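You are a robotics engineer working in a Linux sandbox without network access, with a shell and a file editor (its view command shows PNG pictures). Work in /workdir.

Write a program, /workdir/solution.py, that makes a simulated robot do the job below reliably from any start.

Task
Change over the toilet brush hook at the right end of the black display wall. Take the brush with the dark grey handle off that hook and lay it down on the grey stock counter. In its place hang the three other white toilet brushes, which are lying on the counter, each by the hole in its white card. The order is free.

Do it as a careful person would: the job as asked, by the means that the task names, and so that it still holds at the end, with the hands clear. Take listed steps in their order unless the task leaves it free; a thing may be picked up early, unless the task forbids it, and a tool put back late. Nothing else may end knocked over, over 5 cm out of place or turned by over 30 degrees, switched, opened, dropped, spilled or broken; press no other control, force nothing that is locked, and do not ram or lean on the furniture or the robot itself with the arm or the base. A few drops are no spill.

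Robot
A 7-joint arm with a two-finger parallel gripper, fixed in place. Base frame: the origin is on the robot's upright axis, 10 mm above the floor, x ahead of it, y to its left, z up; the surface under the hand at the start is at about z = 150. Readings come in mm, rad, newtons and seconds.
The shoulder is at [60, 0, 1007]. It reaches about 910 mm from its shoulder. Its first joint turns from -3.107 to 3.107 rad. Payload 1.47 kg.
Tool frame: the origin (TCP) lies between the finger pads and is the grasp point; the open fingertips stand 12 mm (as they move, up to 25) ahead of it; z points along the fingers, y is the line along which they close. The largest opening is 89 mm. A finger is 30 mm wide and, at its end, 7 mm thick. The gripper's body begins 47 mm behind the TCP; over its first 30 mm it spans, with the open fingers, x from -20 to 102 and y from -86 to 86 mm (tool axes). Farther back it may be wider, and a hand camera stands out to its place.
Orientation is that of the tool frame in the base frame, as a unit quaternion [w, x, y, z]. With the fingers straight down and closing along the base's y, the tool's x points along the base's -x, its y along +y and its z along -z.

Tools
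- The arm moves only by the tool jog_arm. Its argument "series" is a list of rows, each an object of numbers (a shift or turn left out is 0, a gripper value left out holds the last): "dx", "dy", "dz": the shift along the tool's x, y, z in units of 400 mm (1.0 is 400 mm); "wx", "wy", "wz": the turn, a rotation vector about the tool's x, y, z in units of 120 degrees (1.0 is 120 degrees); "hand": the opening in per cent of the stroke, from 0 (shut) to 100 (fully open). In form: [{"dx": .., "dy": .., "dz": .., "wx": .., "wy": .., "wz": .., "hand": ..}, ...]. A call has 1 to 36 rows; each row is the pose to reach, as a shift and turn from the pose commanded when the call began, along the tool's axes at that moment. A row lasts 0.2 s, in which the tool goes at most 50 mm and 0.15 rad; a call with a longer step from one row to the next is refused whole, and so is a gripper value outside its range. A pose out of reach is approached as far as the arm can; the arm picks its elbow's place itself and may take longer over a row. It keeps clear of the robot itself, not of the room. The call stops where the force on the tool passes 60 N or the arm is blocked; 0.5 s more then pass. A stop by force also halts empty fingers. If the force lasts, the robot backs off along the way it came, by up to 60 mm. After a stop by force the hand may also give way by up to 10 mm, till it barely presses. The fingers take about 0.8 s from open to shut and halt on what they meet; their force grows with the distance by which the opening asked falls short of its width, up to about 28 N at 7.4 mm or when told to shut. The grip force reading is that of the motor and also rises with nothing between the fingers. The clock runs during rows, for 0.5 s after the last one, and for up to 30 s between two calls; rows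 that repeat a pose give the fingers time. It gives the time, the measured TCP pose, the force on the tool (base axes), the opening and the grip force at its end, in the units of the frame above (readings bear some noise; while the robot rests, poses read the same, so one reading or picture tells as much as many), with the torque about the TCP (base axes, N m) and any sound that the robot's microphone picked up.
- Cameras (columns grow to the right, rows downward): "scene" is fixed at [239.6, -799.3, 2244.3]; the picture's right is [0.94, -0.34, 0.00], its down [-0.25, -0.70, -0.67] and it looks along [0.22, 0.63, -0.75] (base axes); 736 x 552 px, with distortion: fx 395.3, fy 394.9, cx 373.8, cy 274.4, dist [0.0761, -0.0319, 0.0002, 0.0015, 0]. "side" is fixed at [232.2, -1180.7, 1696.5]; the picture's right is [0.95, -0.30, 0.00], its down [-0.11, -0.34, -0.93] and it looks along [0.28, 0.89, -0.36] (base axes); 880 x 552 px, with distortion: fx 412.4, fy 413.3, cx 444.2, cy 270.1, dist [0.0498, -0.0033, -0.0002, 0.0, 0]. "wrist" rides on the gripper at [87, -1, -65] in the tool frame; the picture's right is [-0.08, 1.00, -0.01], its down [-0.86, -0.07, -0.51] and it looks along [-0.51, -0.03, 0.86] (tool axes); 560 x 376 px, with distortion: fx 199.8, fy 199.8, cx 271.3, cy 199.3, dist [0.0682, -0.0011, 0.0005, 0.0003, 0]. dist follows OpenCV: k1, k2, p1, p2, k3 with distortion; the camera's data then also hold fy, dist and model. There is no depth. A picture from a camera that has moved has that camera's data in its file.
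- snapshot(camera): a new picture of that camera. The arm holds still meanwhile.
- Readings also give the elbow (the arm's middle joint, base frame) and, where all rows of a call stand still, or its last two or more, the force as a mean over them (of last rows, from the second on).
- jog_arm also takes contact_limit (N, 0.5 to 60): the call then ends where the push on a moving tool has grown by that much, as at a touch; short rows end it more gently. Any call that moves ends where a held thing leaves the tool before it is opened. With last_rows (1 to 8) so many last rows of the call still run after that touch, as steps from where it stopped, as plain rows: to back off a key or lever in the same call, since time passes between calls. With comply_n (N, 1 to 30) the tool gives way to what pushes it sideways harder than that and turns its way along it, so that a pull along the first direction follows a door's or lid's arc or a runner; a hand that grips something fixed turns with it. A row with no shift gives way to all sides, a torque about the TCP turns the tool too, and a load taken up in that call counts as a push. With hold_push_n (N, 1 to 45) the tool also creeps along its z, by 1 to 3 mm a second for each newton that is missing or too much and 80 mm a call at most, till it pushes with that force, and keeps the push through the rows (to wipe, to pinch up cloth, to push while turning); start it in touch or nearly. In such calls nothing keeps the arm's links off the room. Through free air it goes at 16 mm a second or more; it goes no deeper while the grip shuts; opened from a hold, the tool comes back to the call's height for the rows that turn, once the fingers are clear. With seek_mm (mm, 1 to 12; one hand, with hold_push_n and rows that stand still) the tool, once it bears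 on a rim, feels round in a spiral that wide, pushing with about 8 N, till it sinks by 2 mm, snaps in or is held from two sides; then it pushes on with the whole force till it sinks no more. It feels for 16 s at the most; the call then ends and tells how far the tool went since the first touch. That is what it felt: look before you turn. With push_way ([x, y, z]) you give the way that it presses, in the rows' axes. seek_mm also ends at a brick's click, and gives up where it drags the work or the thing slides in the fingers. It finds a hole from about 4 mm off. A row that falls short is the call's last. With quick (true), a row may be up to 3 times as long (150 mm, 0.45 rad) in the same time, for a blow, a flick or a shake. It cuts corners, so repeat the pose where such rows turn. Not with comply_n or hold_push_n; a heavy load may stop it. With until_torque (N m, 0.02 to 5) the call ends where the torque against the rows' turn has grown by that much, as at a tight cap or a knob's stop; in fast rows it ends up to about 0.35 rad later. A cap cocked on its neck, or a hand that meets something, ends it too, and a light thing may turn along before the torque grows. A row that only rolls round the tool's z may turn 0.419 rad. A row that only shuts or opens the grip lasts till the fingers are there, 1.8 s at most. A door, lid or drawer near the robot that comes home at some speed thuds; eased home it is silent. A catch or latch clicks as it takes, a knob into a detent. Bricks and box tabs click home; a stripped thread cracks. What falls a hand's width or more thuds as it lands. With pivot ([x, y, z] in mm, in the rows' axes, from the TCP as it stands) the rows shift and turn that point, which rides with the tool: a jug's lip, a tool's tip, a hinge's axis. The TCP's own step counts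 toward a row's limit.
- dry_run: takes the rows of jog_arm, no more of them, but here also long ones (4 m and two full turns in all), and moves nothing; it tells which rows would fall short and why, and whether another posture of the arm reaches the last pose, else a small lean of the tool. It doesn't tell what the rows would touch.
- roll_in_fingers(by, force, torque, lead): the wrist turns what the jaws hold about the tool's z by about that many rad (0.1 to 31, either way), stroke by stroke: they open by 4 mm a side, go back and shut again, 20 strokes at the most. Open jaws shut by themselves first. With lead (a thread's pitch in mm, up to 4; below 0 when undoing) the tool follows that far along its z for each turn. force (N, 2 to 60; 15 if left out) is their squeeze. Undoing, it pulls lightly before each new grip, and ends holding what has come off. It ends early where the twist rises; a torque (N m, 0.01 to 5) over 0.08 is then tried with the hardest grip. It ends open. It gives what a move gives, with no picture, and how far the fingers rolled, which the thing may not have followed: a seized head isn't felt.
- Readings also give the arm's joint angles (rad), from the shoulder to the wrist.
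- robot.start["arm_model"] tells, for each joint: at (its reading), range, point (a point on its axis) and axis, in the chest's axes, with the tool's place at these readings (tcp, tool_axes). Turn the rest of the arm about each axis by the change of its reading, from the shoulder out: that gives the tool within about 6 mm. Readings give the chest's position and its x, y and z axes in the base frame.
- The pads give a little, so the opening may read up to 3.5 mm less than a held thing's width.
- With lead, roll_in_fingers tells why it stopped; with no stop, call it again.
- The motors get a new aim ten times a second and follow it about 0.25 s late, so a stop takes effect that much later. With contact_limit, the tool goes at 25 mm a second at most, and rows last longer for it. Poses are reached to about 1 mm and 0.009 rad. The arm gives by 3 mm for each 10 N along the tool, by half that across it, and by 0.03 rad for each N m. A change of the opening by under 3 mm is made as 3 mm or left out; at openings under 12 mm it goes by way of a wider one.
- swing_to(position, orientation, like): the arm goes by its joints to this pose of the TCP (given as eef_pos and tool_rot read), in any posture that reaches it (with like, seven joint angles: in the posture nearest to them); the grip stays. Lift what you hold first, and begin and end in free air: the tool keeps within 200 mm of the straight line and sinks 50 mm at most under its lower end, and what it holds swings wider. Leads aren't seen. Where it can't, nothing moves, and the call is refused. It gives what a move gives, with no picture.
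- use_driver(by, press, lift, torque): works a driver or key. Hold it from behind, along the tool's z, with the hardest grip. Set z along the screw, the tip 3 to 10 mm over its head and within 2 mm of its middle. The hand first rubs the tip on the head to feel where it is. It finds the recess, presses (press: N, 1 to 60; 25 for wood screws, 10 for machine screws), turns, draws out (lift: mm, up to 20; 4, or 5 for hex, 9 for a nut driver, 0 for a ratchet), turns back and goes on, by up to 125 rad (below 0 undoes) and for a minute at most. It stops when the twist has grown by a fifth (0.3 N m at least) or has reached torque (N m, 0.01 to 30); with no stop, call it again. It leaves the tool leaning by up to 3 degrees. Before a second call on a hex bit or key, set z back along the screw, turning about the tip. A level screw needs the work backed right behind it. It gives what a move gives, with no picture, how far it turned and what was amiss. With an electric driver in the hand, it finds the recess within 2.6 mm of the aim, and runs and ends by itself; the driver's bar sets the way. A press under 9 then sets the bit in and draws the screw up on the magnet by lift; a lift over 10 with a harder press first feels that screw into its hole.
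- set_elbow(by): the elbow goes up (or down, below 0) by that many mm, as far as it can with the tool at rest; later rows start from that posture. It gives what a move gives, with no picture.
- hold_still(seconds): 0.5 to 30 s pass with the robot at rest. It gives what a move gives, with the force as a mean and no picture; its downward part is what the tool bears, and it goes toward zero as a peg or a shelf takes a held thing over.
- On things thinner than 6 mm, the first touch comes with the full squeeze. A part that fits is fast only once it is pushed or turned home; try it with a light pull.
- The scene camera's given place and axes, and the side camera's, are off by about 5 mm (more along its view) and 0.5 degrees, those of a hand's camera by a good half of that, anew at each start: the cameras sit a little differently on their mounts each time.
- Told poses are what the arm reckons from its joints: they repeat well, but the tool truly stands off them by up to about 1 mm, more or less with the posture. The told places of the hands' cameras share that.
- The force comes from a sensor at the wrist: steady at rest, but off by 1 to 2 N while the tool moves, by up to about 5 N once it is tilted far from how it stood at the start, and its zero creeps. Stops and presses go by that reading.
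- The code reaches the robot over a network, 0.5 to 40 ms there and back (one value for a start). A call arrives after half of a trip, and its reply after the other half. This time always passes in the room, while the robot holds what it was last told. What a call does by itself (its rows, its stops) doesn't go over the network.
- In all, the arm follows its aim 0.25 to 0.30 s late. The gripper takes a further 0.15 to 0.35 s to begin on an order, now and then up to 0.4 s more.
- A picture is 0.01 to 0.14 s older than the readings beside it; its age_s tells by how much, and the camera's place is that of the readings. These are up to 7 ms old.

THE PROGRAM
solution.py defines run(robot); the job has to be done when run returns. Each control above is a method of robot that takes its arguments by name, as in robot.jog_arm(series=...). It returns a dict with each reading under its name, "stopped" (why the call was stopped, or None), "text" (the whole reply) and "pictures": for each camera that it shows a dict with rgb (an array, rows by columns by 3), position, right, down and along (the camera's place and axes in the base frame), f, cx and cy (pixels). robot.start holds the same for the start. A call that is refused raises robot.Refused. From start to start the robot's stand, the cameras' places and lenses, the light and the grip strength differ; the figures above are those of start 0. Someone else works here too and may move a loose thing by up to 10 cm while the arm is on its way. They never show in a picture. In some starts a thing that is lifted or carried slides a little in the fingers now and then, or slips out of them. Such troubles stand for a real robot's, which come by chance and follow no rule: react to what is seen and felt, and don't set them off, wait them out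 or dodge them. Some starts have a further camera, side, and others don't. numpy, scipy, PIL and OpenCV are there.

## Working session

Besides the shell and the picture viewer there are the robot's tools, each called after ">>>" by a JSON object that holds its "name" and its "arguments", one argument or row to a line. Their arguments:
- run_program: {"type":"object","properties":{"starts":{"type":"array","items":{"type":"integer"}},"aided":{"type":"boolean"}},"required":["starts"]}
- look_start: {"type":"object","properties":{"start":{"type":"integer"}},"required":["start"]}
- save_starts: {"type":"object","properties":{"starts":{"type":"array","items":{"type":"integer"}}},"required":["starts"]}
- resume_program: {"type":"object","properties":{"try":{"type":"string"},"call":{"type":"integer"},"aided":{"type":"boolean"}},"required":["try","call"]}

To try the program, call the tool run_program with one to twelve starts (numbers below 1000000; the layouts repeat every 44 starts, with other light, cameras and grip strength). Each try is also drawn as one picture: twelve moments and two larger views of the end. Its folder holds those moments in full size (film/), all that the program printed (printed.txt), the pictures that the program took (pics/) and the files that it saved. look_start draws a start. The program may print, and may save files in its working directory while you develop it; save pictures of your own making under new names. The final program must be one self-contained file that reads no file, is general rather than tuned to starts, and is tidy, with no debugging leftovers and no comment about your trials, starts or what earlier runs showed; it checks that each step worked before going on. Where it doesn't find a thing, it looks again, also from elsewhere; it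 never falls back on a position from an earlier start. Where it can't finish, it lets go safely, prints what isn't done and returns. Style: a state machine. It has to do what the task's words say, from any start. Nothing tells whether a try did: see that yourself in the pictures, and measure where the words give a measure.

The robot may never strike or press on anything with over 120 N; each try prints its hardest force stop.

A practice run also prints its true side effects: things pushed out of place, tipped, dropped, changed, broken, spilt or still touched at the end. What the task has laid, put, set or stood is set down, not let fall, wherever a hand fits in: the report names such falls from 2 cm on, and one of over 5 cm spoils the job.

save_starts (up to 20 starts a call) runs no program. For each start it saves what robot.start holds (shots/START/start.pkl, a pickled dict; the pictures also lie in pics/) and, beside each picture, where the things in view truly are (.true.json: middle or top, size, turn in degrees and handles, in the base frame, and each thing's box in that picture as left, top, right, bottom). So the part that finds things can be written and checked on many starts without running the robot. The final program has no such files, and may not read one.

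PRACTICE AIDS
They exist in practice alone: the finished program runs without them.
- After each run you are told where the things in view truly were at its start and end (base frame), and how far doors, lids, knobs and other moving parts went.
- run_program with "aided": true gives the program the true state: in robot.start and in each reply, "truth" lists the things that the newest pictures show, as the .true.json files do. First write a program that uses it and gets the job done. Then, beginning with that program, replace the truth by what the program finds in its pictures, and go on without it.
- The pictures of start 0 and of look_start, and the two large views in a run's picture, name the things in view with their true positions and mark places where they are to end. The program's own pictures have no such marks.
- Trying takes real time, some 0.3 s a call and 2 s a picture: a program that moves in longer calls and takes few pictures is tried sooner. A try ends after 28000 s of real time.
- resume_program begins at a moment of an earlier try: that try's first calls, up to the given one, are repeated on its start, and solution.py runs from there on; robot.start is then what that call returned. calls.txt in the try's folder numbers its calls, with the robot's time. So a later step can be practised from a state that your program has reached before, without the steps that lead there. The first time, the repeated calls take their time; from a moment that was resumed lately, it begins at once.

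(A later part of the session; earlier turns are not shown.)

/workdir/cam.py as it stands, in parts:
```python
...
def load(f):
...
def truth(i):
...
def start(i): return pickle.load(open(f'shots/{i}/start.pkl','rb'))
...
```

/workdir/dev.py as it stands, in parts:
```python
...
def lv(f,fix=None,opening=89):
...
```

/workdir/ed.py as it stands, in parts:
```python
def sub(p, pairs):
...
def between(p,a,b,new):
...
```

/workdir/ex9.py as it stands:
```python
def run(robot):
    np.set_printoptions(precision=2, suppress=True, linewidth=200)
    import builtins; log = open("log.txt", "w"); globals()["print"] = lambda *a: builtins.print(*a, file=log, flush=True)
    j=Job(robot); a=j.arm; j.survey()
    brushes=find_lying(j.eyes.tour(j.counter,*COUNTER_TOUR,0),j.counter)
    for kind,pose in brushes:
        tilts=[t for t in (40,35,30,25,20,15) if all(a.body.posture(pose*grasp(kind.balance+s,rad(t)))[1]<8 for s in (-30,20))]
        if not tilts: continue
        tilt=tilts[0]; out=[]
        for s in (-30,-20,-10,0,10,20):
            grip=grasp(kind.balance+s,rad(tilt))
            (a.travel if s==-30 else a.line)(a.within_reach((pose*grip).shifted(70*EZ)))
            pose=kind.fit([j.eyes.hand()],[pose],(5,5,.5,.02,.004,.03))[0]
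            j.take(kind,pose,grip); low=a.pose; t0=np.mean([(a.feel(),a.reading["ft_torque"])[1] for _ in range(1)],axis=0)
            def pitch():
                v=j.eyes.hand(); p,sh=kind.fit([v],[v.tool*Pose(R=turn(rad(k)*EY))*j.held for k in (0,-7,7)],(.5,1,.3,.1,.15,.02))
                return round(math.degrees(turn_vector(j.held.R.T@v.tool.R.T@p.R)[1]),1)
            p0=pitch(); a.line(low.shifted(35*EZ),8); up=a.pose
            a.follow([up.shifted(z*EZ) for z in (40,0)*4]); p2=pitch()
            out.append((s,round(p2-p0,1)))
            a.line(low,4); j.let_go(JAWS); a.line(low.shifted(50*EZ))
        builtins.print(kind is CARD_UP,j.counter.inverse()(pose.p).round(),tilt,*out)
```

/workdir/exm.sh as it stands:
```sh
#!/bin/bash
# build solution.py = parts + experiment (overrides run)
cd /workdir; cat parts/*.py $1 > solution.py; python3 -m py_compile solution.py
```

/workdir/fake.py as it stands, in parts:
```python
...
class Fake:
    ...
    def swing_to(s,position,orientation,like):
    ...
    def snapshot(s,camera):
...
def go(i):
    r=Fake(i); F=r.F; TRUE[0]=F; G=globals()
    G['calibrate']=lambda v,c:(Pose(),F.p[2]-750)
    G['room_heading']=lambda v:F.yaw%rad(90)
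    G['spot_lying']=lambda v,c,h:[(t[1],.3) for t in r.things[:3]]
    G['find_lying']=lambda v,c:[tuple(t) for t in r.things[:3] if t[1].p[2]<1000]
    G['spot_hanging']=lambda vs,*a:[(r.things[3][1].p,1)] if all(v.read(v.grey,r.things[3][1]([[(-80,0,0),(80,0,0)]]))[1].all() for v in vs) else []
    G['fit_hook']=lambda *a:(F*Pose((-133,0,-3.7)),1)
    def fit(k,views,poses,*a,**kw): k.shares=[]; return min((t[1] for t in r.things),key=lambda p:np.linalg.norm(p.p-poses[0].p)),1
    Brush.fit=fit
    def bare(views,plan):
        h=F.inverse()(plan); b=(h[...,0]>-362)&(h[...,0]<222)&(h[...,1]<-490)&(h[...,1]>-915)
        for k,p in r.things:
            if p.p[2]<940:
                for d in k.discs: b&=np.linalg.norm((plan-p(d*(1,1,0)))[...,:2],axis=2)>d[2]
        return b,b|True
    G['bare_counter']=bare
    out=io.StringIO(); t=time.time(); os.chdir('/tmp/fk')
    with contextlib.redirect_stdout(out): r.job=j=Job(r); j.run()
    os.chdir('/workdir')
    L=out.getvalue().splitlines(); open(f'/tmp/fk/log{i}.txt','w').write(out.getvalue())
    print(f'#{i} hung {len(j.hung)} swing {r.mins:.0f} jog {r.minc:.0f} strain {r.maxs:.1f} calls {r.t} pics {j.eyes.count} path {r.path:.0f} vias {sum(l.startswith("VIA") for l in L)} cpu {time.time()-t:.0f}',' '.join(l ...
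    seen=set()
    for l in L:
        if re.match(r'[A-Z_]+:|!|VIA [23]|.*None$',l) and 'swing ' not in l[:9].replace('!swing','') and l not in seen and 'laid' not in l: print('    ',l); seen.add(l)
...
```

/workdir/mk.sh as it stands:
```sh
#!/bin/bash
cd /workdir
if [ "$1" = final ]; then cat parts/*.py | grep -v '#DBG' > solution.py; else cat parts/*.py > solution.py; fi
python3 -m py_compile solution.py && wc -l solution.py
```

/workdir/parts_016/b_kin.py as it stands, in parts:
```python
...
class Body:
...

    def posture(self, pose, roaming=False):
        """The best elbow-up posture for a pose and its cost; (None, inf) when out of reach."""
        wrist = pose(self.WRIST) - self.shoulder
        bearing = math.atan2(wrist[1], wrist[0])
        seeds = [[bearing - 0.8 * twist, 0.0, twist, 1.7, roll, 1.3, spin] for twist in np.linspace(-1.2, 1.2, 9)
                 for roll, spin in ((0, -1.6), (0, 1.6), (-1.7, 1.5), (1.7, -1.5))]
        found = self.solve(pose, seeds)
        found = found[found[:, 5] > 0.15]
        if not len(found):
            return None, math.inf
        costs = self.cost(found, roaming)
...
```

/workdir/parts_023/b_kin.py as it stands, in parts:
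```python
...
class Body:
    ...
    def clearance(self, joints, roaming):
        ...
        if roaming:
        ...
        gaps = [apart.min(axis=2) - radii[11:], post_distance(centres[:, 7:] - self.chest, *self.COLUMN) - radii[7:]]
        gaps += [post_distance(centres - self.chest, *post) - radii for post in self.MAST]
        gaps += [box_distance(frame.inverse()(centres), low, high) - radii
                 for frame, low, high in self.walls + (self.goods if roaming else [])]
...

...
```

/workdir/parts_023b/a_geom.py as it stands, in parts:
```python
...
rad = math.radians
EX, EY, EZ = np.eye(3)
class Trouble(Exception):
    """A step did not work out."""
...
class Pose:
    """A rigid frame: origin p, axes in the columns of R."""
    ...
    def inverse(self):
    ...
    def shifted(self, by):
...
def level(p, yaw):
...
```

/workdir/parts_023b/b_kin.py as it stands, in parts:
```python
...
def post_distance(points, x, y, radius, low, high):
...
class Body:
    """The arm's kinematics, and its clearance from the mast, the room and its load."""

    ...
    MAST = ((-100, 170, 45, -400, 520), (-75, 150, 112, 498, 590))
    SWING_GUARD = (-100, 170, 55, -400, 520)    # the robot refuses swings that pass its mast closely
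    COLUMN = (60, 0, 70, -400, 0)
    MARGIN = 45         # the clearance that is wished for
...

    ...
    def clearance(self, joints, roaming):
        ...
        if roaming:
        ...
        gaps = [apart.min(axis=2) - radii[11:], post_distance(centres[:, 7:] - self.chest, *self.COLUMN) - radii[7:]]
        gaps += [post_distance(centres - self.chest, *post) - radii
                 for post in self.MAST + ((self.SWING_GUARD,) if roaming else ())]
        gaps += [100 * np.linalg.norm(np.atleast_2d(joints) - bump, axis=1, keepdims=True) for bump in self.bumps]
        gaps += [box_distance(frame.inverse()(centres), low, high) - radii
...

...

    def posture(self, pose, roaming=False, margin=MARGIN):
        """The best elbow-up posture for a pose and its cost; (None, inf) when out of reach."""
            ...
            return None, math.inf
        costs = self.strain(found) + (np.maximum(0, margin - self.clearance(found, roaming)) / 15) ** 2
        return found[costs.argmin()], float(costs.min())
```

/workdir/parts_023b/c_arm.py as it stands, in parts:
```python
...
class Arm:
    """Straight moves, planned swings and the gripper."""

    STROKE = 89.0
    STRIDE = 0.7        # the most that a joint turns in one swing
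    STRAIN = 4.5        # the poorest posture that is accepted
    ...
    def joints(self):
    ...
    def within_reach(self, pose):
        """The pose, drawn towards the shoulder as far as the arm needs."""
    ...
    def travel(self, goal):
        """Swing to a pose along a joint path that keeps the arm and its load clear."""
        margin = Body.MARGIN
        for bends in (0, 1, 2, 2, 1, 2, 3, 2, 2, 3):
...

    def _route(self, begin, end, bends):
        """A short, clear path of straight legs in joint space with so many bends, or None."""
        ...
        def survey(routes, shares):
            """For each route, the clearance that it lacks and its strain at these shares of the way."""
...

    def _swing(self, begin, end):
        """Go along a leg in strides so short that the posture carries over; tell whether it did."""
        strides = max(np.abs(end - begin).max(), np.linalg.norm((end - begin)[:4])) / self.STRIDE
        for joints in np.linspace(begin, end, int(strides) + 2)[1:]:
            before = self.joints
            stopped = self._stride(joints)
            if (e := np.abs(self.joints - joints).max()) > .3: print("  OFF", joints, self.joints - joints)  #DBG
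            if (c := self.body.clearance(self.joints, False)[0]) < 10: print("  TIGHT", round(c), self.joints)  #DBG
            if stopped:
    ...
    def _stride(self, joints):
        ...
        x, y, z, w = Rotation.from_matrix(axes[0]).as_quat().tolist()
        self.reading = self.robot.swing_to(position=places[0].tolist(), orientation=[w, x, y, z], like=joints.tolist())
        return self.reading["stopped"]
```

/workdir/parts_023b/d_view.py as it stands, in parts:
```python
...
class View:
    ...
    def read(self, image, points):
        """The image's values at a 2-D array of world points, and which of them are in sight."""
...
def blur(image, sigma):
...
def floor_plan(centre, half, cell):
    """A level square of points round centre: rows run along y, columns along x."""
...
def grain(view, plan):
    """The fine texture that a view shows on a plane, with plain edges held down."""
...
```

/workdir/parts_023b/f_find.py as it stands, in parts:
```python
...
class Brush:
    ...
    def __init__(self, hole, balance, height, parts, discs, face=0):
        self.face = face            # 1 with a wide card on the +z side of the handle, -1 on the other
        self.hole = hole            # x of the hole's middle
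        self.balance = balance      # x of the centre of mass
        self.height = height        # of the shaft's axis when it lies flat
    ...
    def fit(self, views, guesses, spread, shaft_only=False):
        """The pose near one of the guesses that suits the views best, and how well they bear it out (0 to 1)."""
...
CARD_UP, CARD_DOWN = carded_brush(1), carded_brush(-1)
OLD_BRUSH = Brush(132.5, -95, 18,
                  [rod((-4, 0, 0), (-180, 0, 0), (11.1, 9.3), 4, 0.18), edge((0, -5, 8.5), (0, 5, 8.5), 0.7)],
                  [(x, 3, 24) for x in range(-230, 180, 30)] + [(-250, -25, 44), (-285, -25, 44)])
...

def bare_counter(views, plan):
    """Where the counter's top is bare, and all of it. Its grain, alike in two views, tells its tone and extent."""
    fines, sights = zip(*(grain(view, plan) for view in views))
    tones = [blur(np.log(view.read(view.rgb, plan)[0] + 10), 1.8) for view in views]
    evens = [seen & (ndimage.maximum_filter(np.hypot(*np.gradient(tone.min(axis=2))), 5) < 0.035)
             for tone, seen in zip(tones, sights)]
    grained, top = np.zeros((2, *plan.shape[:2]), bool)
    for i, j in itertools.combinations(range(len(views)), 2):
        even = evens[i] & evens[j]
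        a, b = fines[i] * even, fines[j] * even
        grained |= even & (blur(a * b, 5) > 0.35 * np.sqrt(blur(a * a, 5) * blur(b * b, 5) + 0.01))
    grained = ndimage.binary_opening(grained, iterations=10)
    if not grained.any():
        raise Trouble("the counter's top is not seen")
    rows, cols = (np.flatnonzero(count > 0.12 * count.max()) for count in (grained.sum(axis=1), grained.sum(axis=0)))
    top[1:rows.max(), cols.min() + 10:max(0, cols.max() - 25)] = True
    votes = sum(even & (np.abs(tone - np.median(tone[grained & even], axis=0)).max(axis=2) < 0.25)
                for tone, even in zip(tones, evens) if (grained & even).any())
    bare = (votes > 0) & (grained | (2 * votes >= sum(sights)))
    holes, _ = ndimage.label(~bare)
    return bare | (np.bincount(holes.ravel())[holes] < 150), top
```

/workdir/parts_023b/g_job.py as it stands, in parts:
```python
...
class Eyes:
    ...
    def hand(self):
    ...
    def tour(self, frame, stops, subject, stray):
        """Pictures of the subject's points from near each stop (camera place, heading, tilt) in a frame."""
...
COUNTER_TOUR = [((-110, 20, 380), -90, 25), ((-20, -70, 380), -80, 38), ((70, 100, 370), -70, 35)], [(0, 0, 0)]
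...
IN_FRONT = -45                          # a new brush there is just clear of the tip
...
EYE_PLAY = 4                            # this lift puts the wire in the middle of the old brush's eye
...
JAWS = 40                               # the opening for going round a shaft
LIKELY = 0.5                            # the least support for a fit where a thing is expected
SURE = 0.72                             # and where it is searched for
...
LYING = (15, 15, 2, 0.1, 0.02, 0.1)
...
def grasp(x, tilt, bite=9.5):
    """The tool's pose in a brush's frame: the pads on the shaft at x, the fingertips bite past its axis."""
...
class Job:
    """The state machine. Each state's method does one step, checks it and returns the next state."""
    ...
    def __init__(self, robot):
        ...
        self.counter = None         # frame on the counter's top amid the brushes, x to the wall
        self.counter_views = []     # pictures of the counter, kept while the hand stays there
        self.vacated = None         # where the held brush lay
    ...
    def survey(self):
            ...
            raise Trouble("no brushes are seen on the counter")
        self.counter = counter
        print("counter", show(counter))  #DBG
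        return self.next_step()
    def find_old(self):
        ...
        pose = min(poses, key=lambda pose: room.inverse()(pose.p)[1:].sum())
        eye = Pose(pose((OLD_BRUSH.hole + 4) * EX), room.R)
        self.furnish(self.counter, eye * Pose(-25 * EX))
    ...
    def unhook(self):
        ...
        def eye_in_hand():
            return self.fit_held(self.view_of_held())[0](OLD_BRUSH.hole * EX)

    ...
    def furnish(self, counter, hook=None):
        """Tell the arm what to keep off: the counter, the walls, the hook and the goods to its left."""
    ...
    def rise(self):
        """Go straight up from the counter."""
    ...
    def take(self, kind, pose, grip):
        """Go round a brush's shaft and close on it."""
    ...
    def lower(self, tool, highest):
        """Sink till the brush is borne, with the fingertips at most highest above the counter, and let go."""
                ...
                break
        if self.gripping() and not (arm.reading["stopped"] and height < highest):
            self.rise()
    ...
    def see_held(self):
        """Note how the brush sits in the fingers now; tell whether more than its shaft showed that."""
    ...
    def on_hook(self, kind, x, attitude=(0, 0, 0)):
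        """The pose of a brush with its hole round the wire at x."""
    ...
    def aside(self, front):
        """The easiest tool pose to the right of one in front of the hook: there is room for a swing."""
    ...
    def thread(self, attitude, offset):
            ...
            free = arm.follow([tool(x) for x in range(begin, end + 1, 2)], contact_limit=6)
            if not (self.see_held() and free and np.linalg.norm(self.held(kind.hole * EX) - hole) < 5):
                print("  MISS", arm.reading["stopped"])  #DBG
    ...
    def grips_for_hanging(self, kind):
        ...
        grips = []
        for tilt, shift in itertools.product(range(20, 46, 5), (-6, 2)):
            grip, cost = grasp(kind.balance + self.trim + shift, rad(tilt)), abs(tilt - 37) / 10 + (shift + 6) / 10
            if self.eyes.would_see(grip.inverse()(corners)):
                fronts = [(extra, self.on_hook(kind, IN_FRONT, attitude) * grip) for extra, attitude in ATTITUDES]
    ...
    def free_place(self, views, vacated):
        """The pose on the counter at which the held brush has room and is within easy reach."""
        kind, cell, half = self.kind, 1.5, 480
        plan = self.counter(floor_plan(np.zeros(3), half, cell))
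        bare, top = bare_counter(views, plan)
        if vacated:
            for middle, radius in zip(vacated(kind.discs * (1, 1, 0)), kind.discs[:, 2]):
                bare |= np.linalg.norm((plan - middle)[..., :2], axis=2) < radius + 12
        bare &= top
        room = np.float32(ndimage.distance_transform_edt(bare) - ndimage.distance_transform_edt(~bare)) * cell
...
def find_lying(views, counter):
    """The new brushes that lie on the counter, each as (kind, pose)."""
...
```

View /workdir/v/a.png

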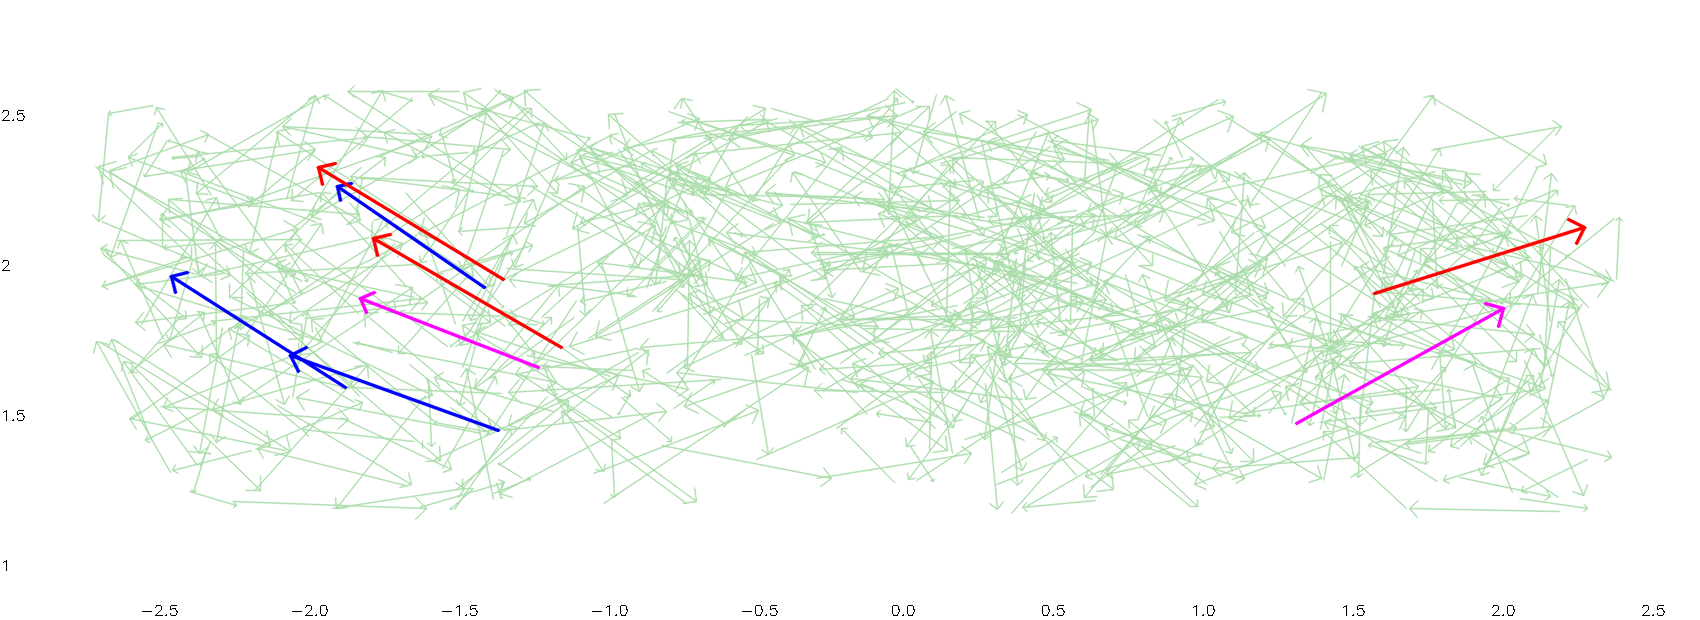

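```bash
cd /workdir
python3 - <<'E'
from ed import *
sub('b_kin',[("\n    SWING_GUARD = (-100, 170, 55, -400, 520)    # the robot refuses swings that pass its mast closely",""),
("""        gaps += [post_distance(centres - self.chest, *post) - radii
                 for post in self.MAST + ((self.SWING_GUARD,) if roaming else ())]
""","""        gaps += [post_distance(centres - self.chest, *post) - radii for post in self.MAST]
"""),
("def posture(self, pose, roaming=False, margin=MARGIN):","def posture(self, pose, roaming=False):"),
("np.maximum(0, margin - self.clearance","np.maximum(0, self.MARGIN - self.clearance")])
between('c_arm','        margin = Body.MARGIN','    def _route','''        stride = self.STRIDE
        for bends in (0, 1, 2, 2, 1, 2, 3, 2, 2, 3):
            end, _ = self.body.posture(goal, roaming=True)
            if end is None:
                raise Trouble("a pose is out of reach")
            route = self._route(self.joints, end, bends)
            if route is None:
                continue
            try:
                if all(self._swing(*leg, stride) for leg in zip(route, route[1:])):
                    return
            except self.robot.Refused:
                print("REFUSED", self.joints, end)  #DBG
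                stride *= 0.6
        raise Trouble("there is no free way to a pose")

''')
sub('c_arm',[("STRIDE = 0.7 ","STRIDE = 0.6 "),("def _swing(self, begin, end):","def _swing(self, begin, end, stride):"),
('''tell whether it did."""
        strides = max(np.abs(end - begin).max(), np.linalg.norm((end - begin)[:4])) / self.STRIDE
''','''tell whether it did.

        Strides that both bend the elbow and roll the forearm have to be the shortest.
        """
        way = np.abs(end - begin)
        strides = max(way.max(), np.linalg.norm(way[:4]), 3.3 * math.sqrt(way[3] * way[4])) / stride
'''),
("""        self.reading = self.robot.swing_to(position=places[0].tolist(), orientation=[w, x, y, z], like=joints.tolist())
""","""        f = open("strides.txt", "a"); f.write(" ".join(f"{v:.3f}" for v in np.r_[self.joints, joints]).join("\\n ")); f.flush()  #DBG
        self.reading = self.robot.swing_to(position=places[0].tolist(), orientation=[w, x, y, z], like=joints.tolist())
        f.write(" ".join(f"{v:.3f}" for v in self.joints)); f.close()  #DBG
""")])
sub('f_find',[("        self.hole = hole            # x of the hole's middle\n","        self.hole = np.array([hole, 0, 3 * face])   # between the handle's eye and the card's wider hole\n")])
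s=open('parts/g_job.py').read()
s=s.replace("(OLD_BRUSH.hole + 4) * EX","OLD_BRUSH.hole + EYE_PLAY * EX").replace(".hole * EX",".hole")
open('parts/g_job.py','w').write(s)
sub('g_job',[("- hole) < 5):","- hole) < 8):"),
("""not (arm.reading["stopped"] and height < highest):""","""not -3 < height < highest:""")])
t=open('ex9.py').read().replace("(-30,-20,-10,0,10,20)","(-30,-45,-55,-65,20,30,40,50)").replace("(40,35,30,25,20,15)","(40,35)").replace("for k in (0,-7,7)],(.5,1,.3,.1,.15,.02))","for k in (0,-7,7,-15,15,-25,25)],(.5,1,.3,.1,.15,.02),True)")
open('ex9.py','w').write(t)
E
./exm.sh ex9.py; cat t19.py
```

```text
exec(open('dev.py').read())
ims=[]
for r,n in [(16,17),(21,17),(24,17),(6,17),(16,39),(24,50),(6,36),(6,54)]:
    O,H,th=truth(r); C=Pose(O,H)*Pose((-115,-645,-750))
    vs=[lv(f'runs/016_start{r}/w{k:03d}.pkl') for k in range(n,n+3)]
    plan=C(floor_plan(np.zeros(3),480,1.5)); t=time.time(); b,top=bare_counter(vs,plan); print(time.time()-t)
    im=np.dstack([vs[1].read(vs[1].grey,plan)[0]*.6]*3); im[...,1]+=90*(b&top); im[...,2]+=60*(b&~top); ims.append(cv2.resize(np.uint8(im)[::-1],None,fx=.6,fy=.6))
cv2.imwrite('v/a.png',np.vstack([np.hstack(ims[i:i+4]) for i in (0,4)]))
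```

>>> {"name": "run_program", "arguments": {
  "starts": [136,163],
  "aided": true
}}

```text
start 136: the program ran to its end; ended at 333 s after 256 calls; force stops 0; side effects: none; picture: runs/028_start136/film.png
truly, at the start (base frame, mm): rim brush middle [389.0, 248.0, 1461.0], turned -84.0 degrees; stock counter worktop top [527.0, -856.0, 915.0], turned -84.0 degrees; orange-handled curved toilet brush middle [453.0, -455.0, 928.0], turned 96.0 degrees; brush hook top [496.0, 276.0, 1664.0], turned -84.0 degrees; orange-handled curved toilet brush middle [503.0, -279.0, 927.0], turned 95.0 degrees; brown-handled curved toilet brush middle [384.0, -370.0, 926.0], turned -84.0 degrees
truly, at the end (base frame, mm): rim brush middle [389.0, 248.0, 1461.0], turned -84.0 degrees; stock counter worktop top [527.0, -856.0, 915.0], turned -84.0 degrees; orange-handled curved toilet brush middle [453.0, -455.0, 928.0], turned 96.0 degrees; brush hook top [496.0, 276.0, 1664.0], turned -84.0 degrees; orange-handled curved toilet brush middle [504.0, -288.0, 927.0], turned 95.0 degrees; brown-handled curved toilet brush middle [382.0, -367.0, 926.0], turned -85.0 degrees; top stock counter drawer middle [428.0, -476.0, 784.0], slid to 0.0 (shut 0.0, open 475.0); rubber stamp middle [484.0, -713.0, 954.0], turned -40.0 degrees; second stock counter drawer middle [428.0, -476.0, 641.0], slid to 0.0 (shut 0.0, open 475.0)
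truly, parts that move: top stock counter drawer slides from 0 (shut) to 475 (open) mm: 0 at the start, 0 to 0 on the way, 0 at the end; light switch rocker turns from -7 (shut) to 7 (open) degrees: 7 at the start, 7 to 7 on the way, 7 at the end; second stock counter drawer slides from 0 (shut) to 475 (open) mm: 0 at the start, 0 to 0 on the way, 0 at the end
True [130.  84.  10.] 40 (-30, 0.2) (-45, 0.6) (-55, 1.1) (-65, 0.7) (20, 7.0) (30, -0.1) (40, -2.2) (50, -0.8)
True [-135.   27.   10.] 40 (-30, -2.5) (-45, -2.7) (-55, -3.5) (-65, -2.4) (20, -1.6) (30, -1.5) (40, -4.0) (50, -6.6)

start 163: the program crashed; ended at 70 s after 56 calls; force stops 0; side effects: the hand isn't clear of brush; picture: runs/028_start163/film.png
truly, at the start (base frame, mm): rim brush middle [235.0, 540.0, 1455.0], turned -50.0 degrees; stock counter worktop top [976.0, -292.0, 909.0], turned -50.0 degrees; orange-handled curved toilet brush middle [655.0, -20.0, 922.0], turned 130.0 degrees; brush hook top [308.0, 622.0, 1658.0], turned -50.0 degrees; orange-handled curved toilet brush middle [629.0, 169.0, 920.0], turned 130.0 degrees; brown-handled curved toilet brush middle [564.0, 34.0, 920.0], turned -50.0 degrees
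truly, at the end (base frame, mm): rim brush middle [235.0, 540.0, 1455.0], turned -50.0 degrees; stock counter worktop top [976.0, -292.0, 909.0], turned -50.0 degrees; orange-handled curved toilet brush middle [655.0, -20.0, 922.0], turned 130.0 degrees; brush hook top [308.0, 622.0, 1658.0], turned -50.0 degrees; orange-handled curved toilet brush middle [629.0, 169.0, 920.0], turned 130.0 degrees; brown-handled curved toilet brush middle [563.0, 33.0, 920.0], turned -50.0 degrees; top stock counter drawer middle [679.0, -36.0, 778.0], slid to 0.0 (shut 0.0, open 475.0); second stock counter drawer middle [679.0, -36.0, 634.0], slid to 0.0 (shut 0.0, open 475.0); rubber stamp middle [850.0, -274.0, 948.0], turned -49.0 degrees
truly, parts that move: top stock counter drawer slides from 0 (shut) to 475 (open) mm: 0 at the start, 0 to 0 on the way, 0 at the end; light switch rocker turns from -7 (shut) to 7 (open) degrees: 7 at the start, 7 to 7 on the way, 7 at the end; second stock counter drawer slides from 0 (shut) to 475 (open) mm: 0 at the start, 0 to 0 on the way, 0 at the end
Traceback (most recent call last):
  File "solution.py", line 1415, in run
    j.take(kind,pose,grip); low=a.pose; t0=np.mean([(a.feel(),a.reading["ft_torque"])[1] for _ in range(1)],axis=0)
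    ~~~~~~^^^^^^^^^^^^^^^^
  File "solution.py", line 1183, in take
    raise Trouble("the fingers do not get round the shaft")
<run_path>.Trouble: the fingers do not get round the shaft
```

```bash
cd /workdir && awk '$2>184 && $2<216 || $2>305 && $2<330' runs/023_start136/calls.txt | tr '\n' ';' | sed 's/swing_to/sw/g'; echo; cat ex8.py; tail -5 runs/028_start163/calls.txt; tail -4 runs/028_start163/log.txt; python3 - <<'E'
import cv2
im=cv2.imread('/workdir/runs/028_start163/film.png'); cv2.imwrite('/workdir/v/a.png',im[600:])
E
```

```text
121 185.2 s jog_arm;122 186.8 s jog_arm;123 186.8 s snapshot;124 189.9 s sw;125 191.2 s sw;126 193.2 s sw;127 195.3 s sw;128 196.7 s sw;129 198.9 s sw;130 200.2 s sw;131 200.3 s snapshot;132 205.8 s jog_arm;133 205.8 s snapshot;134 212.4 s jog_arm;135 214.8 s jog_arm;199 306.0 s jog_arm;200 307.6 s jog_arm;201 307.6 s snapshot;202 311.0 s sw;203 312.5 s sw;204 314.0 s sw;205 315.5 s sw;206 317.7 s sw;207 319.2 s sw;208 320.5 s sw;209 321.9 s sw;210 323.4 s sw;211 323.4 s snapshot;212 328.9 s jog_arm;213 329.0 s snapshot;
def run(robot):
    s=robot.start; print({k:s.get(k) for k in ("joint angles","elbow","eef_pos","force","stopped","time")})
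52 64.8 s jog_arm
53 66.2 s jog_arm
54 66.2 s snapshot
55 67.4 s jog_arm
56 70.1 s jog_arm
  pic 11
  SHORT [-21.03  -0.28  32.02] [ 0. -0.  0.] [ 0.33  1.14 -0.33  0.35 -0.01  2.19  2.54]
  pic 12
  SHORT [16.76  6.98 -3.35] [0. 0. 0.] [ 0.36  1.14 -0.4   0.36  0.04  2.19  2.54]
```

View /workdir/v/a.png

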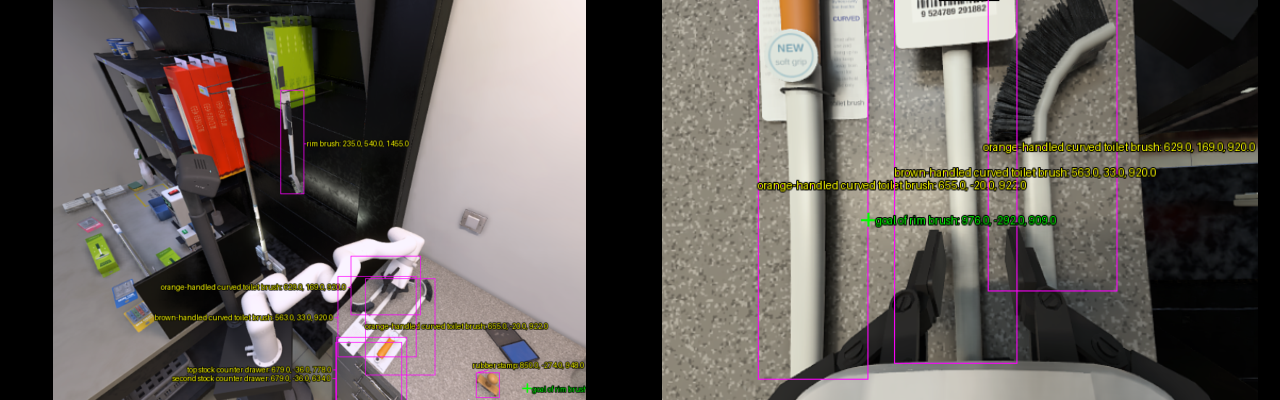

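```bash
cd /workdir && cat > ex13.py <<'E'
def run(robot):
    s=robot.start; print(s["joint angles"],s["eef_pos"],s["tool_rot"])
    cv2.imwrite("now.png",np.hstack([cv2.resize(np.uint8(robot.snapshot(camera=c)["pictures"][c]["rgb"])[...,::-1],(500,376)) for c in ("wrist","scene")]))
E
./exm.sh ex13.py
```

```text
(no output)
```

>>> {"name": "resume_program", "arguments": {
  "try": "023_start136",
  "call": 125,
  "aided": true
}}

```text
start 136: the program ran to its end; ended at 191 s after 2 calls; force stops 0; side effects: brush is still touched; picture: runs/029_start136/film.png
truly, at the start (base frame, mm): rim brush middle [389.0, 248.0, 1461.0], turned -84.0 degrees; stock counter worktop top [527.0, -856.0, 915.0], turned -84.0 degrees; orange-handled curved toilet brush middle [453.0, -455.0, 928.0], turned 96.0 degrees; brush hook top [496.0, 276.0, 1664.0], turned -84.0 degrees; orange-handled curved toilet brush middle [503.0, -279.0, 927.0], turned 95.0 degrees; brown-handled curved toilet brush middle [384.0, -370.0, 926.0], turned -84.0 degrees
truly, at the end (base frame, mm): rim brush middle [510.0, -578.0, 930.0], turned -68.0 degrees; stock counter worktop top [527.0, -856.0, 915.0], turned -84.0 degrees; orange-handled curved toilet brush middle [453.0, -455.0, 928.0], turned 96.0 degrees; brush hook top [496.0, 276.0, 1664.0], turned -84.0 degrees; orange-handled curved toilet brush middle [503.0, -279.0, 927.0], turned 95.0 degrees; brown-handled curved toilet brush middle [131.0, -381.0, 1282.0], turned -74.0 degrees
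truly, parts that move: top stock counter drawer slides from 0 (shut) to 475 (open) mm: 0 at the start, 0 to 0 on the way, 0 at the end; light switch rocker turns from -7 (shut) to 7 (open) degrees: 7 at the start, 7 to 7 on the way, 7 at the end; brush ticket holder turns from 0 (shut) to 80 (open) degrees: 0 at the start, 0 to 0 on the way, 0 at the end; squeegee ticket holder turns from 0 (shut) to 120 (open) degrees: 0 at the start, 0 to 0 on the way, 0 at the end; second squeegee ticket holder turns from 0 (shut) to 120 (open) degrees: 0 at the start, 0 to 0 on the way, 0 at the end; mop ticket holder turns from 0 (shut) to 120 (open) degrees: 0 at the start, 0 to 0 on the way, 0 at the end; second stock counter drawer slides from 0 (shut) to 475 (open) mm: 0 at the start, 0 to 0 on the way, 0 at the end
[0.003, -0.016, -0.67, 1.461, -1.009, 2.183, 1.765] [178.0, -361.0, 1277.9] [-0.492, -0.134, 0.858, -0.051]
```

>>> {"name": "resume_program", "arguments": {
  "try": "023_start136",
  "call": 127,
  "aided": true
}}

```text
start 136: the program ran to its end; ended at 194 s after 2 calls; force stops 0; side effects: brush is still touched; picture: runs/030_start136/film.png
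truly, at the start (base frame, mm): rim brush middle [389.0, 248.0, 1461.0], turned -84.0 degrees; stock counter worktop top [527.0, -856.0, 915.0], turned -84.0 degrees; orange-handled curved toilet brush middle [453.0, -455.0, 928.0], turned 96.0 degrees; brush hook top [496.0, 276.0, 1664.0], turned -84.0 degrees; orange-handled curved toilet brush middle [503.0, -279.0, 927.0], turned 95.0 degrees; brown-handled curved toilet brush middle [384.0, -370.0, 926.0], turned -84.0 degrees
truly, at the end (base frame, mm): rim brush middle [510.0, -578.0, 930.0], turned -68.0 degrees; stock counter worktop top [527.0, -856.0, 915.0], turned -84.0 degrees; orange-handled curved toilet brush middle [453.0, -455.0, 928.0], turned 96.0 degrees; brush hook top [496.0, 276.0, 1664.0], turned -84.0 degrees; orange-handled curved toilet brush middle [503.0, -279.0, 927.0], turned 95.0 degrees; brown-handled curved toilet brush middle [261.0, -369.0, 1330.0], turned -27.0 degrees
[0.667, -0.583, -0.593, 2.007, -1.693, 2.19, 1.433] [271.7, -327.9, 1318.9] [-0.575, -0.461, 0.618, -0.273]
```

>>> {"name": "resume_program", "arguments": {
  "try": "023_start136",
  "call": 129,
  "aided": true
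}}

```text
start 136: the program ran to its end; ended at 198 s after 2 calls; force stops 0; side effects: brush is still touched; picture: runs/031_start136/film.png
truly, at the start (base frame, mm): rim brush middle [389.0, 248.0, 1461.0], turned -84.0 degrees; stock counter worktop top [527.0, -856.0, 915.0], turned -84.0 degrees; orange-handled curved toilet brush middle [453.0, -455.0, 928.0], turned 96.0 degrees; brush hook top [496.0, 276.0, 1664.0], turned -84.0 degrees; orange-handled curved toilet brush middle [503.0, -279.0, 927.0], turned 95.0 degrees; brown-handled curved toilet brush middle [384.0, -370.0, 926.0], turned -84.0 degrees
truly, at the end (base frame, mm): rim brush middle [510.0, -578.0, 930.0], turned -68.0 degrees; stock counter worktop top [527.0, -856.0, 915.0], turned -84.0 degrees; orange-handled curved toilet brush middle [453.0, -455.0, 928.0], turned 96.0 degrees; brush hook top [496.0, 276.0, 1664.0], turned -84.0 degrees; orange-handled curved toilet brush middle [503.0, -279.0, 927.0], turned 95.0 degrees; brown-handled curved toilet brush middle [407.0, 20.0, 1428.0], turned 42.0 degrees; brush ticket holder middle [369.0, 271.0, 1759.0], turned to 0.0 degrees (shut 0.0, open 80.0)
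truly, parts that move: brush ticket holder turns from 0 (shut) to 80 (open) degrees: 0 at the start, 0 to 0 on the way, 0 at the end
[1.768, -0.935, -0.391, 2.44, -2.293, 2.227, 1.164] [377.8, 35.7, 1397.4] [0.343, 0.563, -0.184, 0.729]
```

```bash
cd /workdir && ./mk.sh; python3 -c "
import cv2,glob,numpy as np
cv2.imwrite('v/a.png',np.vstack([cv2.imread(f) for f in sorted(glob.glob('runs/0*136/now.png'))]))"
```

```text
1401 solution.py
```

View /workdir/v/a.png

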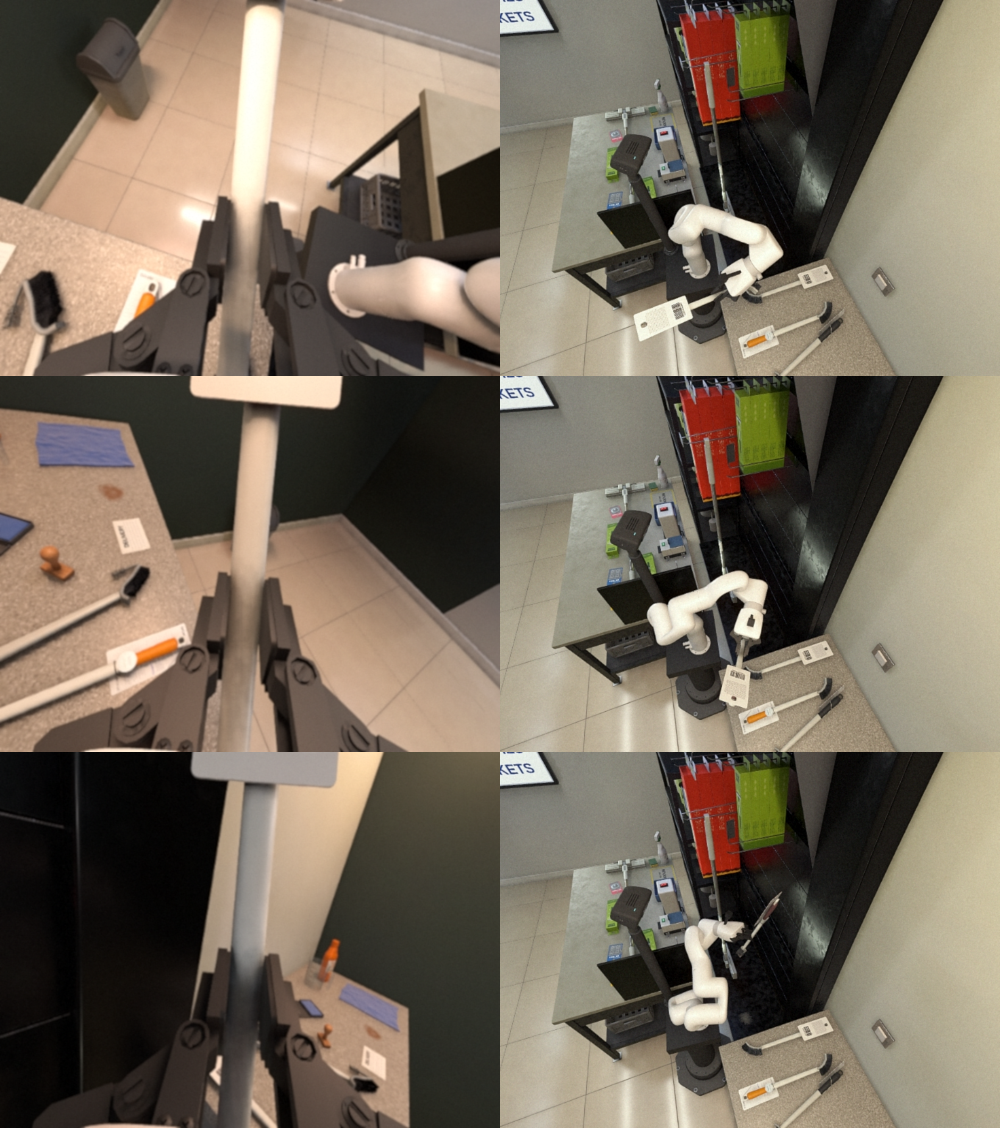

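```bash
cd /workdir && cat > ex14.py <<'E'
def run(robot):
    np.set_printoptions(precision=2, suppress=True, linewidth=200)
    import builtins; log = open("log.txt", "w"); globals()["print"] = lambda *a: builtins.print(*a, file=log, flush=True)
    for o in robot.start.get("truth") or []:
        if o["name"] == "brush hook": F = level(o["top"], rad(o["yaw"] + 90))
    j=Job(robot); a=j.arm; j.survey(); j.hook=F*Pose((-133,0,-3.7)); j.furnish(j.counter,j.hook)
    brushes=find_lying(j.eyes.tour(j.counter,*COUNTER_TOUR,0),j.counter)
    kind,pose=min([b for b in brushes if b[0] is CARD_UP and a.body.posture(b[1]*grasp(-120,rad(45)))[1]<6],key=lambda b:j.counter.inverse()(b[1].p)[0]); home=pose
    for stride in (.6,.3):
      Arm.STRIDE=stride
      for tilt in (45,35):
        out=[]
        for s in (-12,0,12):
            grip=grasp(kind.balance+s,rad(tilt))
            a.travel(a.within_reach((pose*grip).shifted(100*EZ)))
            pose=kind.fit([j.eyes.hand()],[home],LYING)[0]
            j.take(kind,pose,grip); j.rise()
            def pitch():
                ok=j.see_held(); c=(grip*j.held)((0,0,11)); return f"{math.degrees(math.atan2(c[2]-11,108-s)):.0f}/{c[0]:.0f}"+('' if ok else '?')
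            p=[pitch()]
            a.travel(j.aside(j.on_hook(kind,IN_FRONT,(0,.17,0))*grip)); p.append(pitch())
            a.travel(a.within_reach((home*grip).shifted(120*EZ))); p.append(pitch())
            out.append(f"[{s}: "+' '.join(p)+"]")
            j.lower(home*j.held.inverse(),25); pose=home
        builtins.print(stride,tilt,*out)
E
./exm.sh ex14.py
```

```text
(no output)
```

>>> {"name": "run_program", "arguments": {
  "starts": [136,21],
  "aided": true
}}

```text
start 136: the program ran to its end; ended at 776 s after 609 calls; force stops 0; side effects: none; picture: runs/032_start136/film.png
truly, at the start (base frame, mm): rim brush middle [389.0, 248.0, 1461.0], turned -84.0 degrees; stock counter worktop top [527.0, -856.0, 915.0], turned -84.0 degrees; orange-handled curved toilet brush middle [453.0, -455.0, 928.0], turned 96.0 degrees; brush hook top [496.0, 276.0, 1664.0], turned -84.0 degrees; orange-handled curved toilet brush middle [503.0, -279.0, 927.0], turned 95.0 degrees; brown-handled curved toilet brush middle [384.0, -370.0, 926.0], turned -84.0 degrees
truly, at the end (base frame, mm): rim brush middle [389.0, 248.0, 1461.0], turned -84.0 degrees; stock counter worktop top [527.0, -856.0, 915.0], turned -84.0 degrees; orange-handled curved toilet brush middle [453.0, -455.0, 928.0], turned 96.0 degrees; brush hook top [496.0, 276.0, 1664.0], turned -84.0 degrees; orange-handled curved toilet brush middle [503.0, -279.0, 927.0], turned 95.0 degrees; brown-handled curved toilet brush middle [384.0, -371.0, 926.0], turned -84.0 degrees; top stock counter drawer middle [428.0, -476.0, 784.0], slid to 0.0 (shut 0.0, open 475.0); rubber stamp middle [484.0, -713.0, 954.0], turned -40.0 degrees; light switch rocker middle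 [787.0, -449.0, 1248.0], turned to 7.0 degrees (shut -7.0, open 7.0); second stock counter drawer middle [428.0, -476.0, 641.0], slid to 0.0 (shut 0.0, open 475.0)
truly, parts that move: top stock counter drawer slides from 0 (shut) to 475 (open) mm: 0 at the start, 0 to 0 on the way, 0 at the end; light switch rocker turns from -7 (shut) to 7 (open) degrees: 7 at the start, 7 to 7 on the way, 7 at the end; second stock counter drawer slides from 0 (shut) to 475 (open) mm: 0 at the start, 0 to 0 on the way, 0 at the end; brush ticket holder turns from 0 (shut) to 80 (open) degrees: 0 at the start, 0 to 0 on the way, 0 at the end
0.6 45 [-12: 0/0 1/-1 0/-5] [0: -0/-0 3/-3 6/-6] [12: 1/1 3/-3 5/-2]
0.6 35 [-12: -1/2? 5/2? 3/2?] [0: 1/0 9/-11 8/-16] [12: 0/-0 11/-4 11/-6]
0.3 45 [-12: 3/3 5/-1 12/-15] [0: 0/1 13/-8 14/-5] [12: 0/1 9/-2 17/-16]
0.3 35 [-12: 1/-0? 8/-1? 3/0?] [0: 1/1 7/-10 10/-16] [12: 0/0 9/-6 11/-8]

start 21: the program ran to its end; ended at 721 s after 569 calls; force stops 0; side effects: none; picture: runs/032_start21/film.png
truly, at the start (base frame, mm): rim brush middle [418.0, 219.0, 1463.0], turned -93.0 degrees; orange-handled curved toilet brush middle [376.0, -487.0, 930.0], turned 87.0 degrees; brush hook top [527.0, 230.0, 1667.0], turned -93.0 degrees; orange-handled curved toilet brush middle [451.0, -320.0, 929.0], turned 87.0 degrees; brown-handled curved toilet brush middle [321.0, -392.0, 928.0], turned -93.0 degrees
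truly, at the end (base frame, mm): rim brush middle [418.0, 219.0, 1463.0], turned -93.0 degrees; orange-handled curved toilet brush middle [376.0, -487.0, 930.0], turned 87.0 degrees; brush hook top [527.0, 230.0, 1667.0], turned -93.0 degrees; orange-handled curved toilet brush middle [451.0, -320.0, 929.0], turned 87.0 degrees; brown-handled curved toilet brush middle [320.0, -391.0, 928.0], turned -93.0 degrees; top stock counter drawer middle [348.0, -503.0, 786.0], slid to 0.0 (shut 0.0, open 475.0); rubber stamp middle [295.0, -784.0, 956.0], turned -70.0 degrees; light switch rocker middle [707.0, -530.0, 1250.0], turned to 7.0 degrees (shut -7.0, open 7.0); second stock counter drawer middle [348.0, -503.0, 643.0], slid to 0.0 (shut 0.0, open 475.0)
truly, parts that move: light switch rocker turns from -7 (shut) to 7 (open) degrees: 7 at the start, 7 to 7 on the way, 7 at the end; top stock counter drawer slides from 0 (shut) to 475 (open) mm: 0 at the start, 0 to 0 on the way, 0 at the end; second stock counter drawer slides from 0 (shut) to 475 (open) mm: 0 at the start, 0 to 0 on the way, 0 at the end; brush ticket holder turns from 0 (shut) to 80 (open) degrees: 0 at the start, 0 to 0 on the way, 0 at the end
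0.6 45 [-12: -1/1 -0/-1 -1/1] [0: -0/1 -0/-1 -0/1] [12: 0/1 1/-1 0/0]
0.6 35 [-12: -0/-0 0/-2 -0/0] [0: -0/1 -0/-0 -0/1] [12: 0/1 1/-1 0/1]
0.3 45 [-12: -0/0 0/-2 -0/0] [0: -0/0 0/-2 0/0] [12: -0/1 0/-1 -0/1]
0.3 35 [-12: -0/0 0/-1 -0/0] [0: 0/0 1/-1 0/0] [12: -0/0 -0/-1 -1/1]
```

```bash
cd /workdir && python3 - <<'E'
from ed import *
s=open('parts/f_find.py').read()
s=s[:s.index('def bare_counter')]+'''def bare_counter(views, plan):
    """Where the counter's top is bare, and where its grain, alike in several views, proves that."""
    fines, sights = zip(*(grain(view, plan) for view in views))
    tones = [blur(np.log(view.read(view.rgb, plan)[0] + 10), 1.8) for view in views]
    evens = [seen & (ndimage.maximum_filter(np.hypot(*np.gradient(tone.min(axis=2))), 5) < 0.035)
             for tone, seen in zip(tones, sights)]
    pairs = list(itertools.combinations([fine * even for fine, even in zip(fines, evens)], 2))
    alike = blur(sum(a * b for a, b in pairs), 5) / (blur(sum(np.abs(a * b) for a, b in pairs), 5) + 0.1)
    grained = ndimage.binary_opening((sum(evens) > 1) & (alike > 0.45), iterations=10)
    if not grained.any():
        raise Trouble("the counter's top is not seen")
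    votes = sum(even & (np.abs(tone - np.median(tone[grained & even], axis=0)).max(axis=2) < 0.25)
                for tone, even in zip(tones, evens) if (grained & even).any())
    bare = (votes > 0) & (grained | (2 * votes >= sum(sights)))
    holes, _ = ndimage.label(~bare)
    return bare | (np.bincount(holes.ravel())[holes] < 150), grained


def counter_top(views, plan):
    """The cells of a plan that lie safely within the counter's edges."""
    grained = bare_counter(views, plan)[1]
    rows, cols = (np.flatnonzero(count > 0.12 * count.max()) for count in (grained.sum(axis=1), grained.sum(axis=0)))
    top = np.zeros_like(grained)
    top[1:rows.max(), cols.min() + 5:max(0, cols.max() - 25)] = True
    return top
'''
open('parts/f_find.py','w').write(s)
sub('g_job',[("""        self.counter = counter
""","""        self.plan = counter(floor_plan(np.zeros(3), PLAN_HALF, PLAN_CELL))
        self.top = counter_top(views, self.plan)
        self.counter = counter
"""),
("""        self.counter_views = []     # pictures""","""        self.plan = None            # a grid of points at its height
        self.top = None             # which of them lie on its top
        self.counter_views = []     # pictures"""),
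("LIKELY = 0.5  ","PLAN_HALF, PLAN_CELL = 480, 1.5         # the size and the step of the counter's plan\nLIKELY = 0.5  "),
("""        kind, cell, half = self.kind, 1.5, 480
        plan = self.counter(floor_plan(np.zeros(3), half, cell))
        bare, top = bare_counter(views, plan)
""","""        kind, plan, cell, half = self.kind, self.plan, PLAN_CELL, PLAN_HALF
        bare = bare_counter(views, plan)[0]
"""),
("bare &= top","bare &= self.top"),
("""(-6, 2)):
            grip, cost = grasp(kind.balance + self.trim + shift, rad(tilt)), abs(tilt - 37) / 10 + (shift + 6) / 10
""","""(-6, 2)):
            grip, cost = grasp(kind.balance + self.trim + 5, rad(tilt)), abs(tilt - 42) / 8
"""),
("for tilt, shift in itertools.product(range(20, 46, 5), (-6, 2)):","for tilt in range(25, 46, 5):")])
s=open('fake.py').read().replace("    G['bare_counter']=bare\n","    G['bare_counter']=bare; G['counter_top']=lambda v,p:np.ones(p.shape[:2],bool)\n"); open('fake.py','w').write(s)
E
./mk.sh; cat > t26.py <<'E'
exec(open('dev.py').read())
import re
ims=[]
for d in sorted(glob.glob('runs/017*')+glob.glob('runs/023*')):
    L=open(d+'/log.txt').read()
    m=re.search(r'^counter (.*)',L,re.M)
    if not m: continue
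    g=[[float(x) for x in re.findall(r'-?[\d.]+',s)] for s in re.findall(r'\[[^\]]*\]',m[1])]
    C=level(g[0],rad(g[1][2])); O,H,_=truth(int(d.split('start')[1])%44); F=Pose(O,H)
    plan=C(floor_plan(np.zeros(3),480,1.5)); vs=[lv(f'{d}/w{k:03d}.pkl',Pose(*pickle.load(open(f'{d}/w006.pkl','rb'))['fix'])) for k in range(1,6)] if os.path.exists(f'{d}/w006.pkl') else None
    if not vs: continue
    top=counter_top(vs,plan); h=F.inverse()(plan[top]); print(d,h[:,0].min().round(),h[:,0].max().round(),h[:,1].max().round())
    if '023' in d:
        n=int(sorted(glob.glob(d+'/map*'))[0][-7:-4]); ks=(34,35,36,38,39,40) if '136' in d else range(n-3,n)
        vs=[lv(f'{d}/w{k:03d}.pkl') for k in ks]; b,g=bare_counter(vs,plan)
        im=np.dstack([vs[1].read(vs[1].grey,plan)[0]*.6]*3); im[...,1]+=70*(b&top); im[...,2]+=60*(b&~top); im[...,0]+=80*g; ims.append(cv2.resize(np.uint8(im)[::-1],None,fx=.6,fy=.6)[80:])
cv2.imwrite('v/a.png',np.vstack([np.hstack(ims[i:i+4]) for i in (0,4)]))
E
python3 t26.py
```

```text
1409 solution.py
runs/017_start101 -382.0 217.0 -488.0
runs/017_start102 -368.0 223.0 -491.0
runs/017_start103 -377.0 220.0 -489.0
runs/017_start105 -384.0 220.0 -493.0
runs/017_start106 -370.0 213.0 -490.0
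runs/017_start107 -375.0 220.0 -489.0
runs/017_start108 -379.0 218.0 -488.0
runs/017_start110 -382.0 222.0 -490.0
runs/023_start136 -399.0 212.0 -489.0
runs/023_start138 -382.0 223.0 -492.0
runs/023_start146 -368.0 234.0 -485.0
runs/023_start147 -383.0 216.0 -490.0
runs/023_start149 -376.0 226.0 -490.0
runs/023_start152 -386.0 187.0 -490.0
runs/023_start154 -380.0 186.0 -491.0
runs/023_start163 -383.0 224.0 -491.0
```

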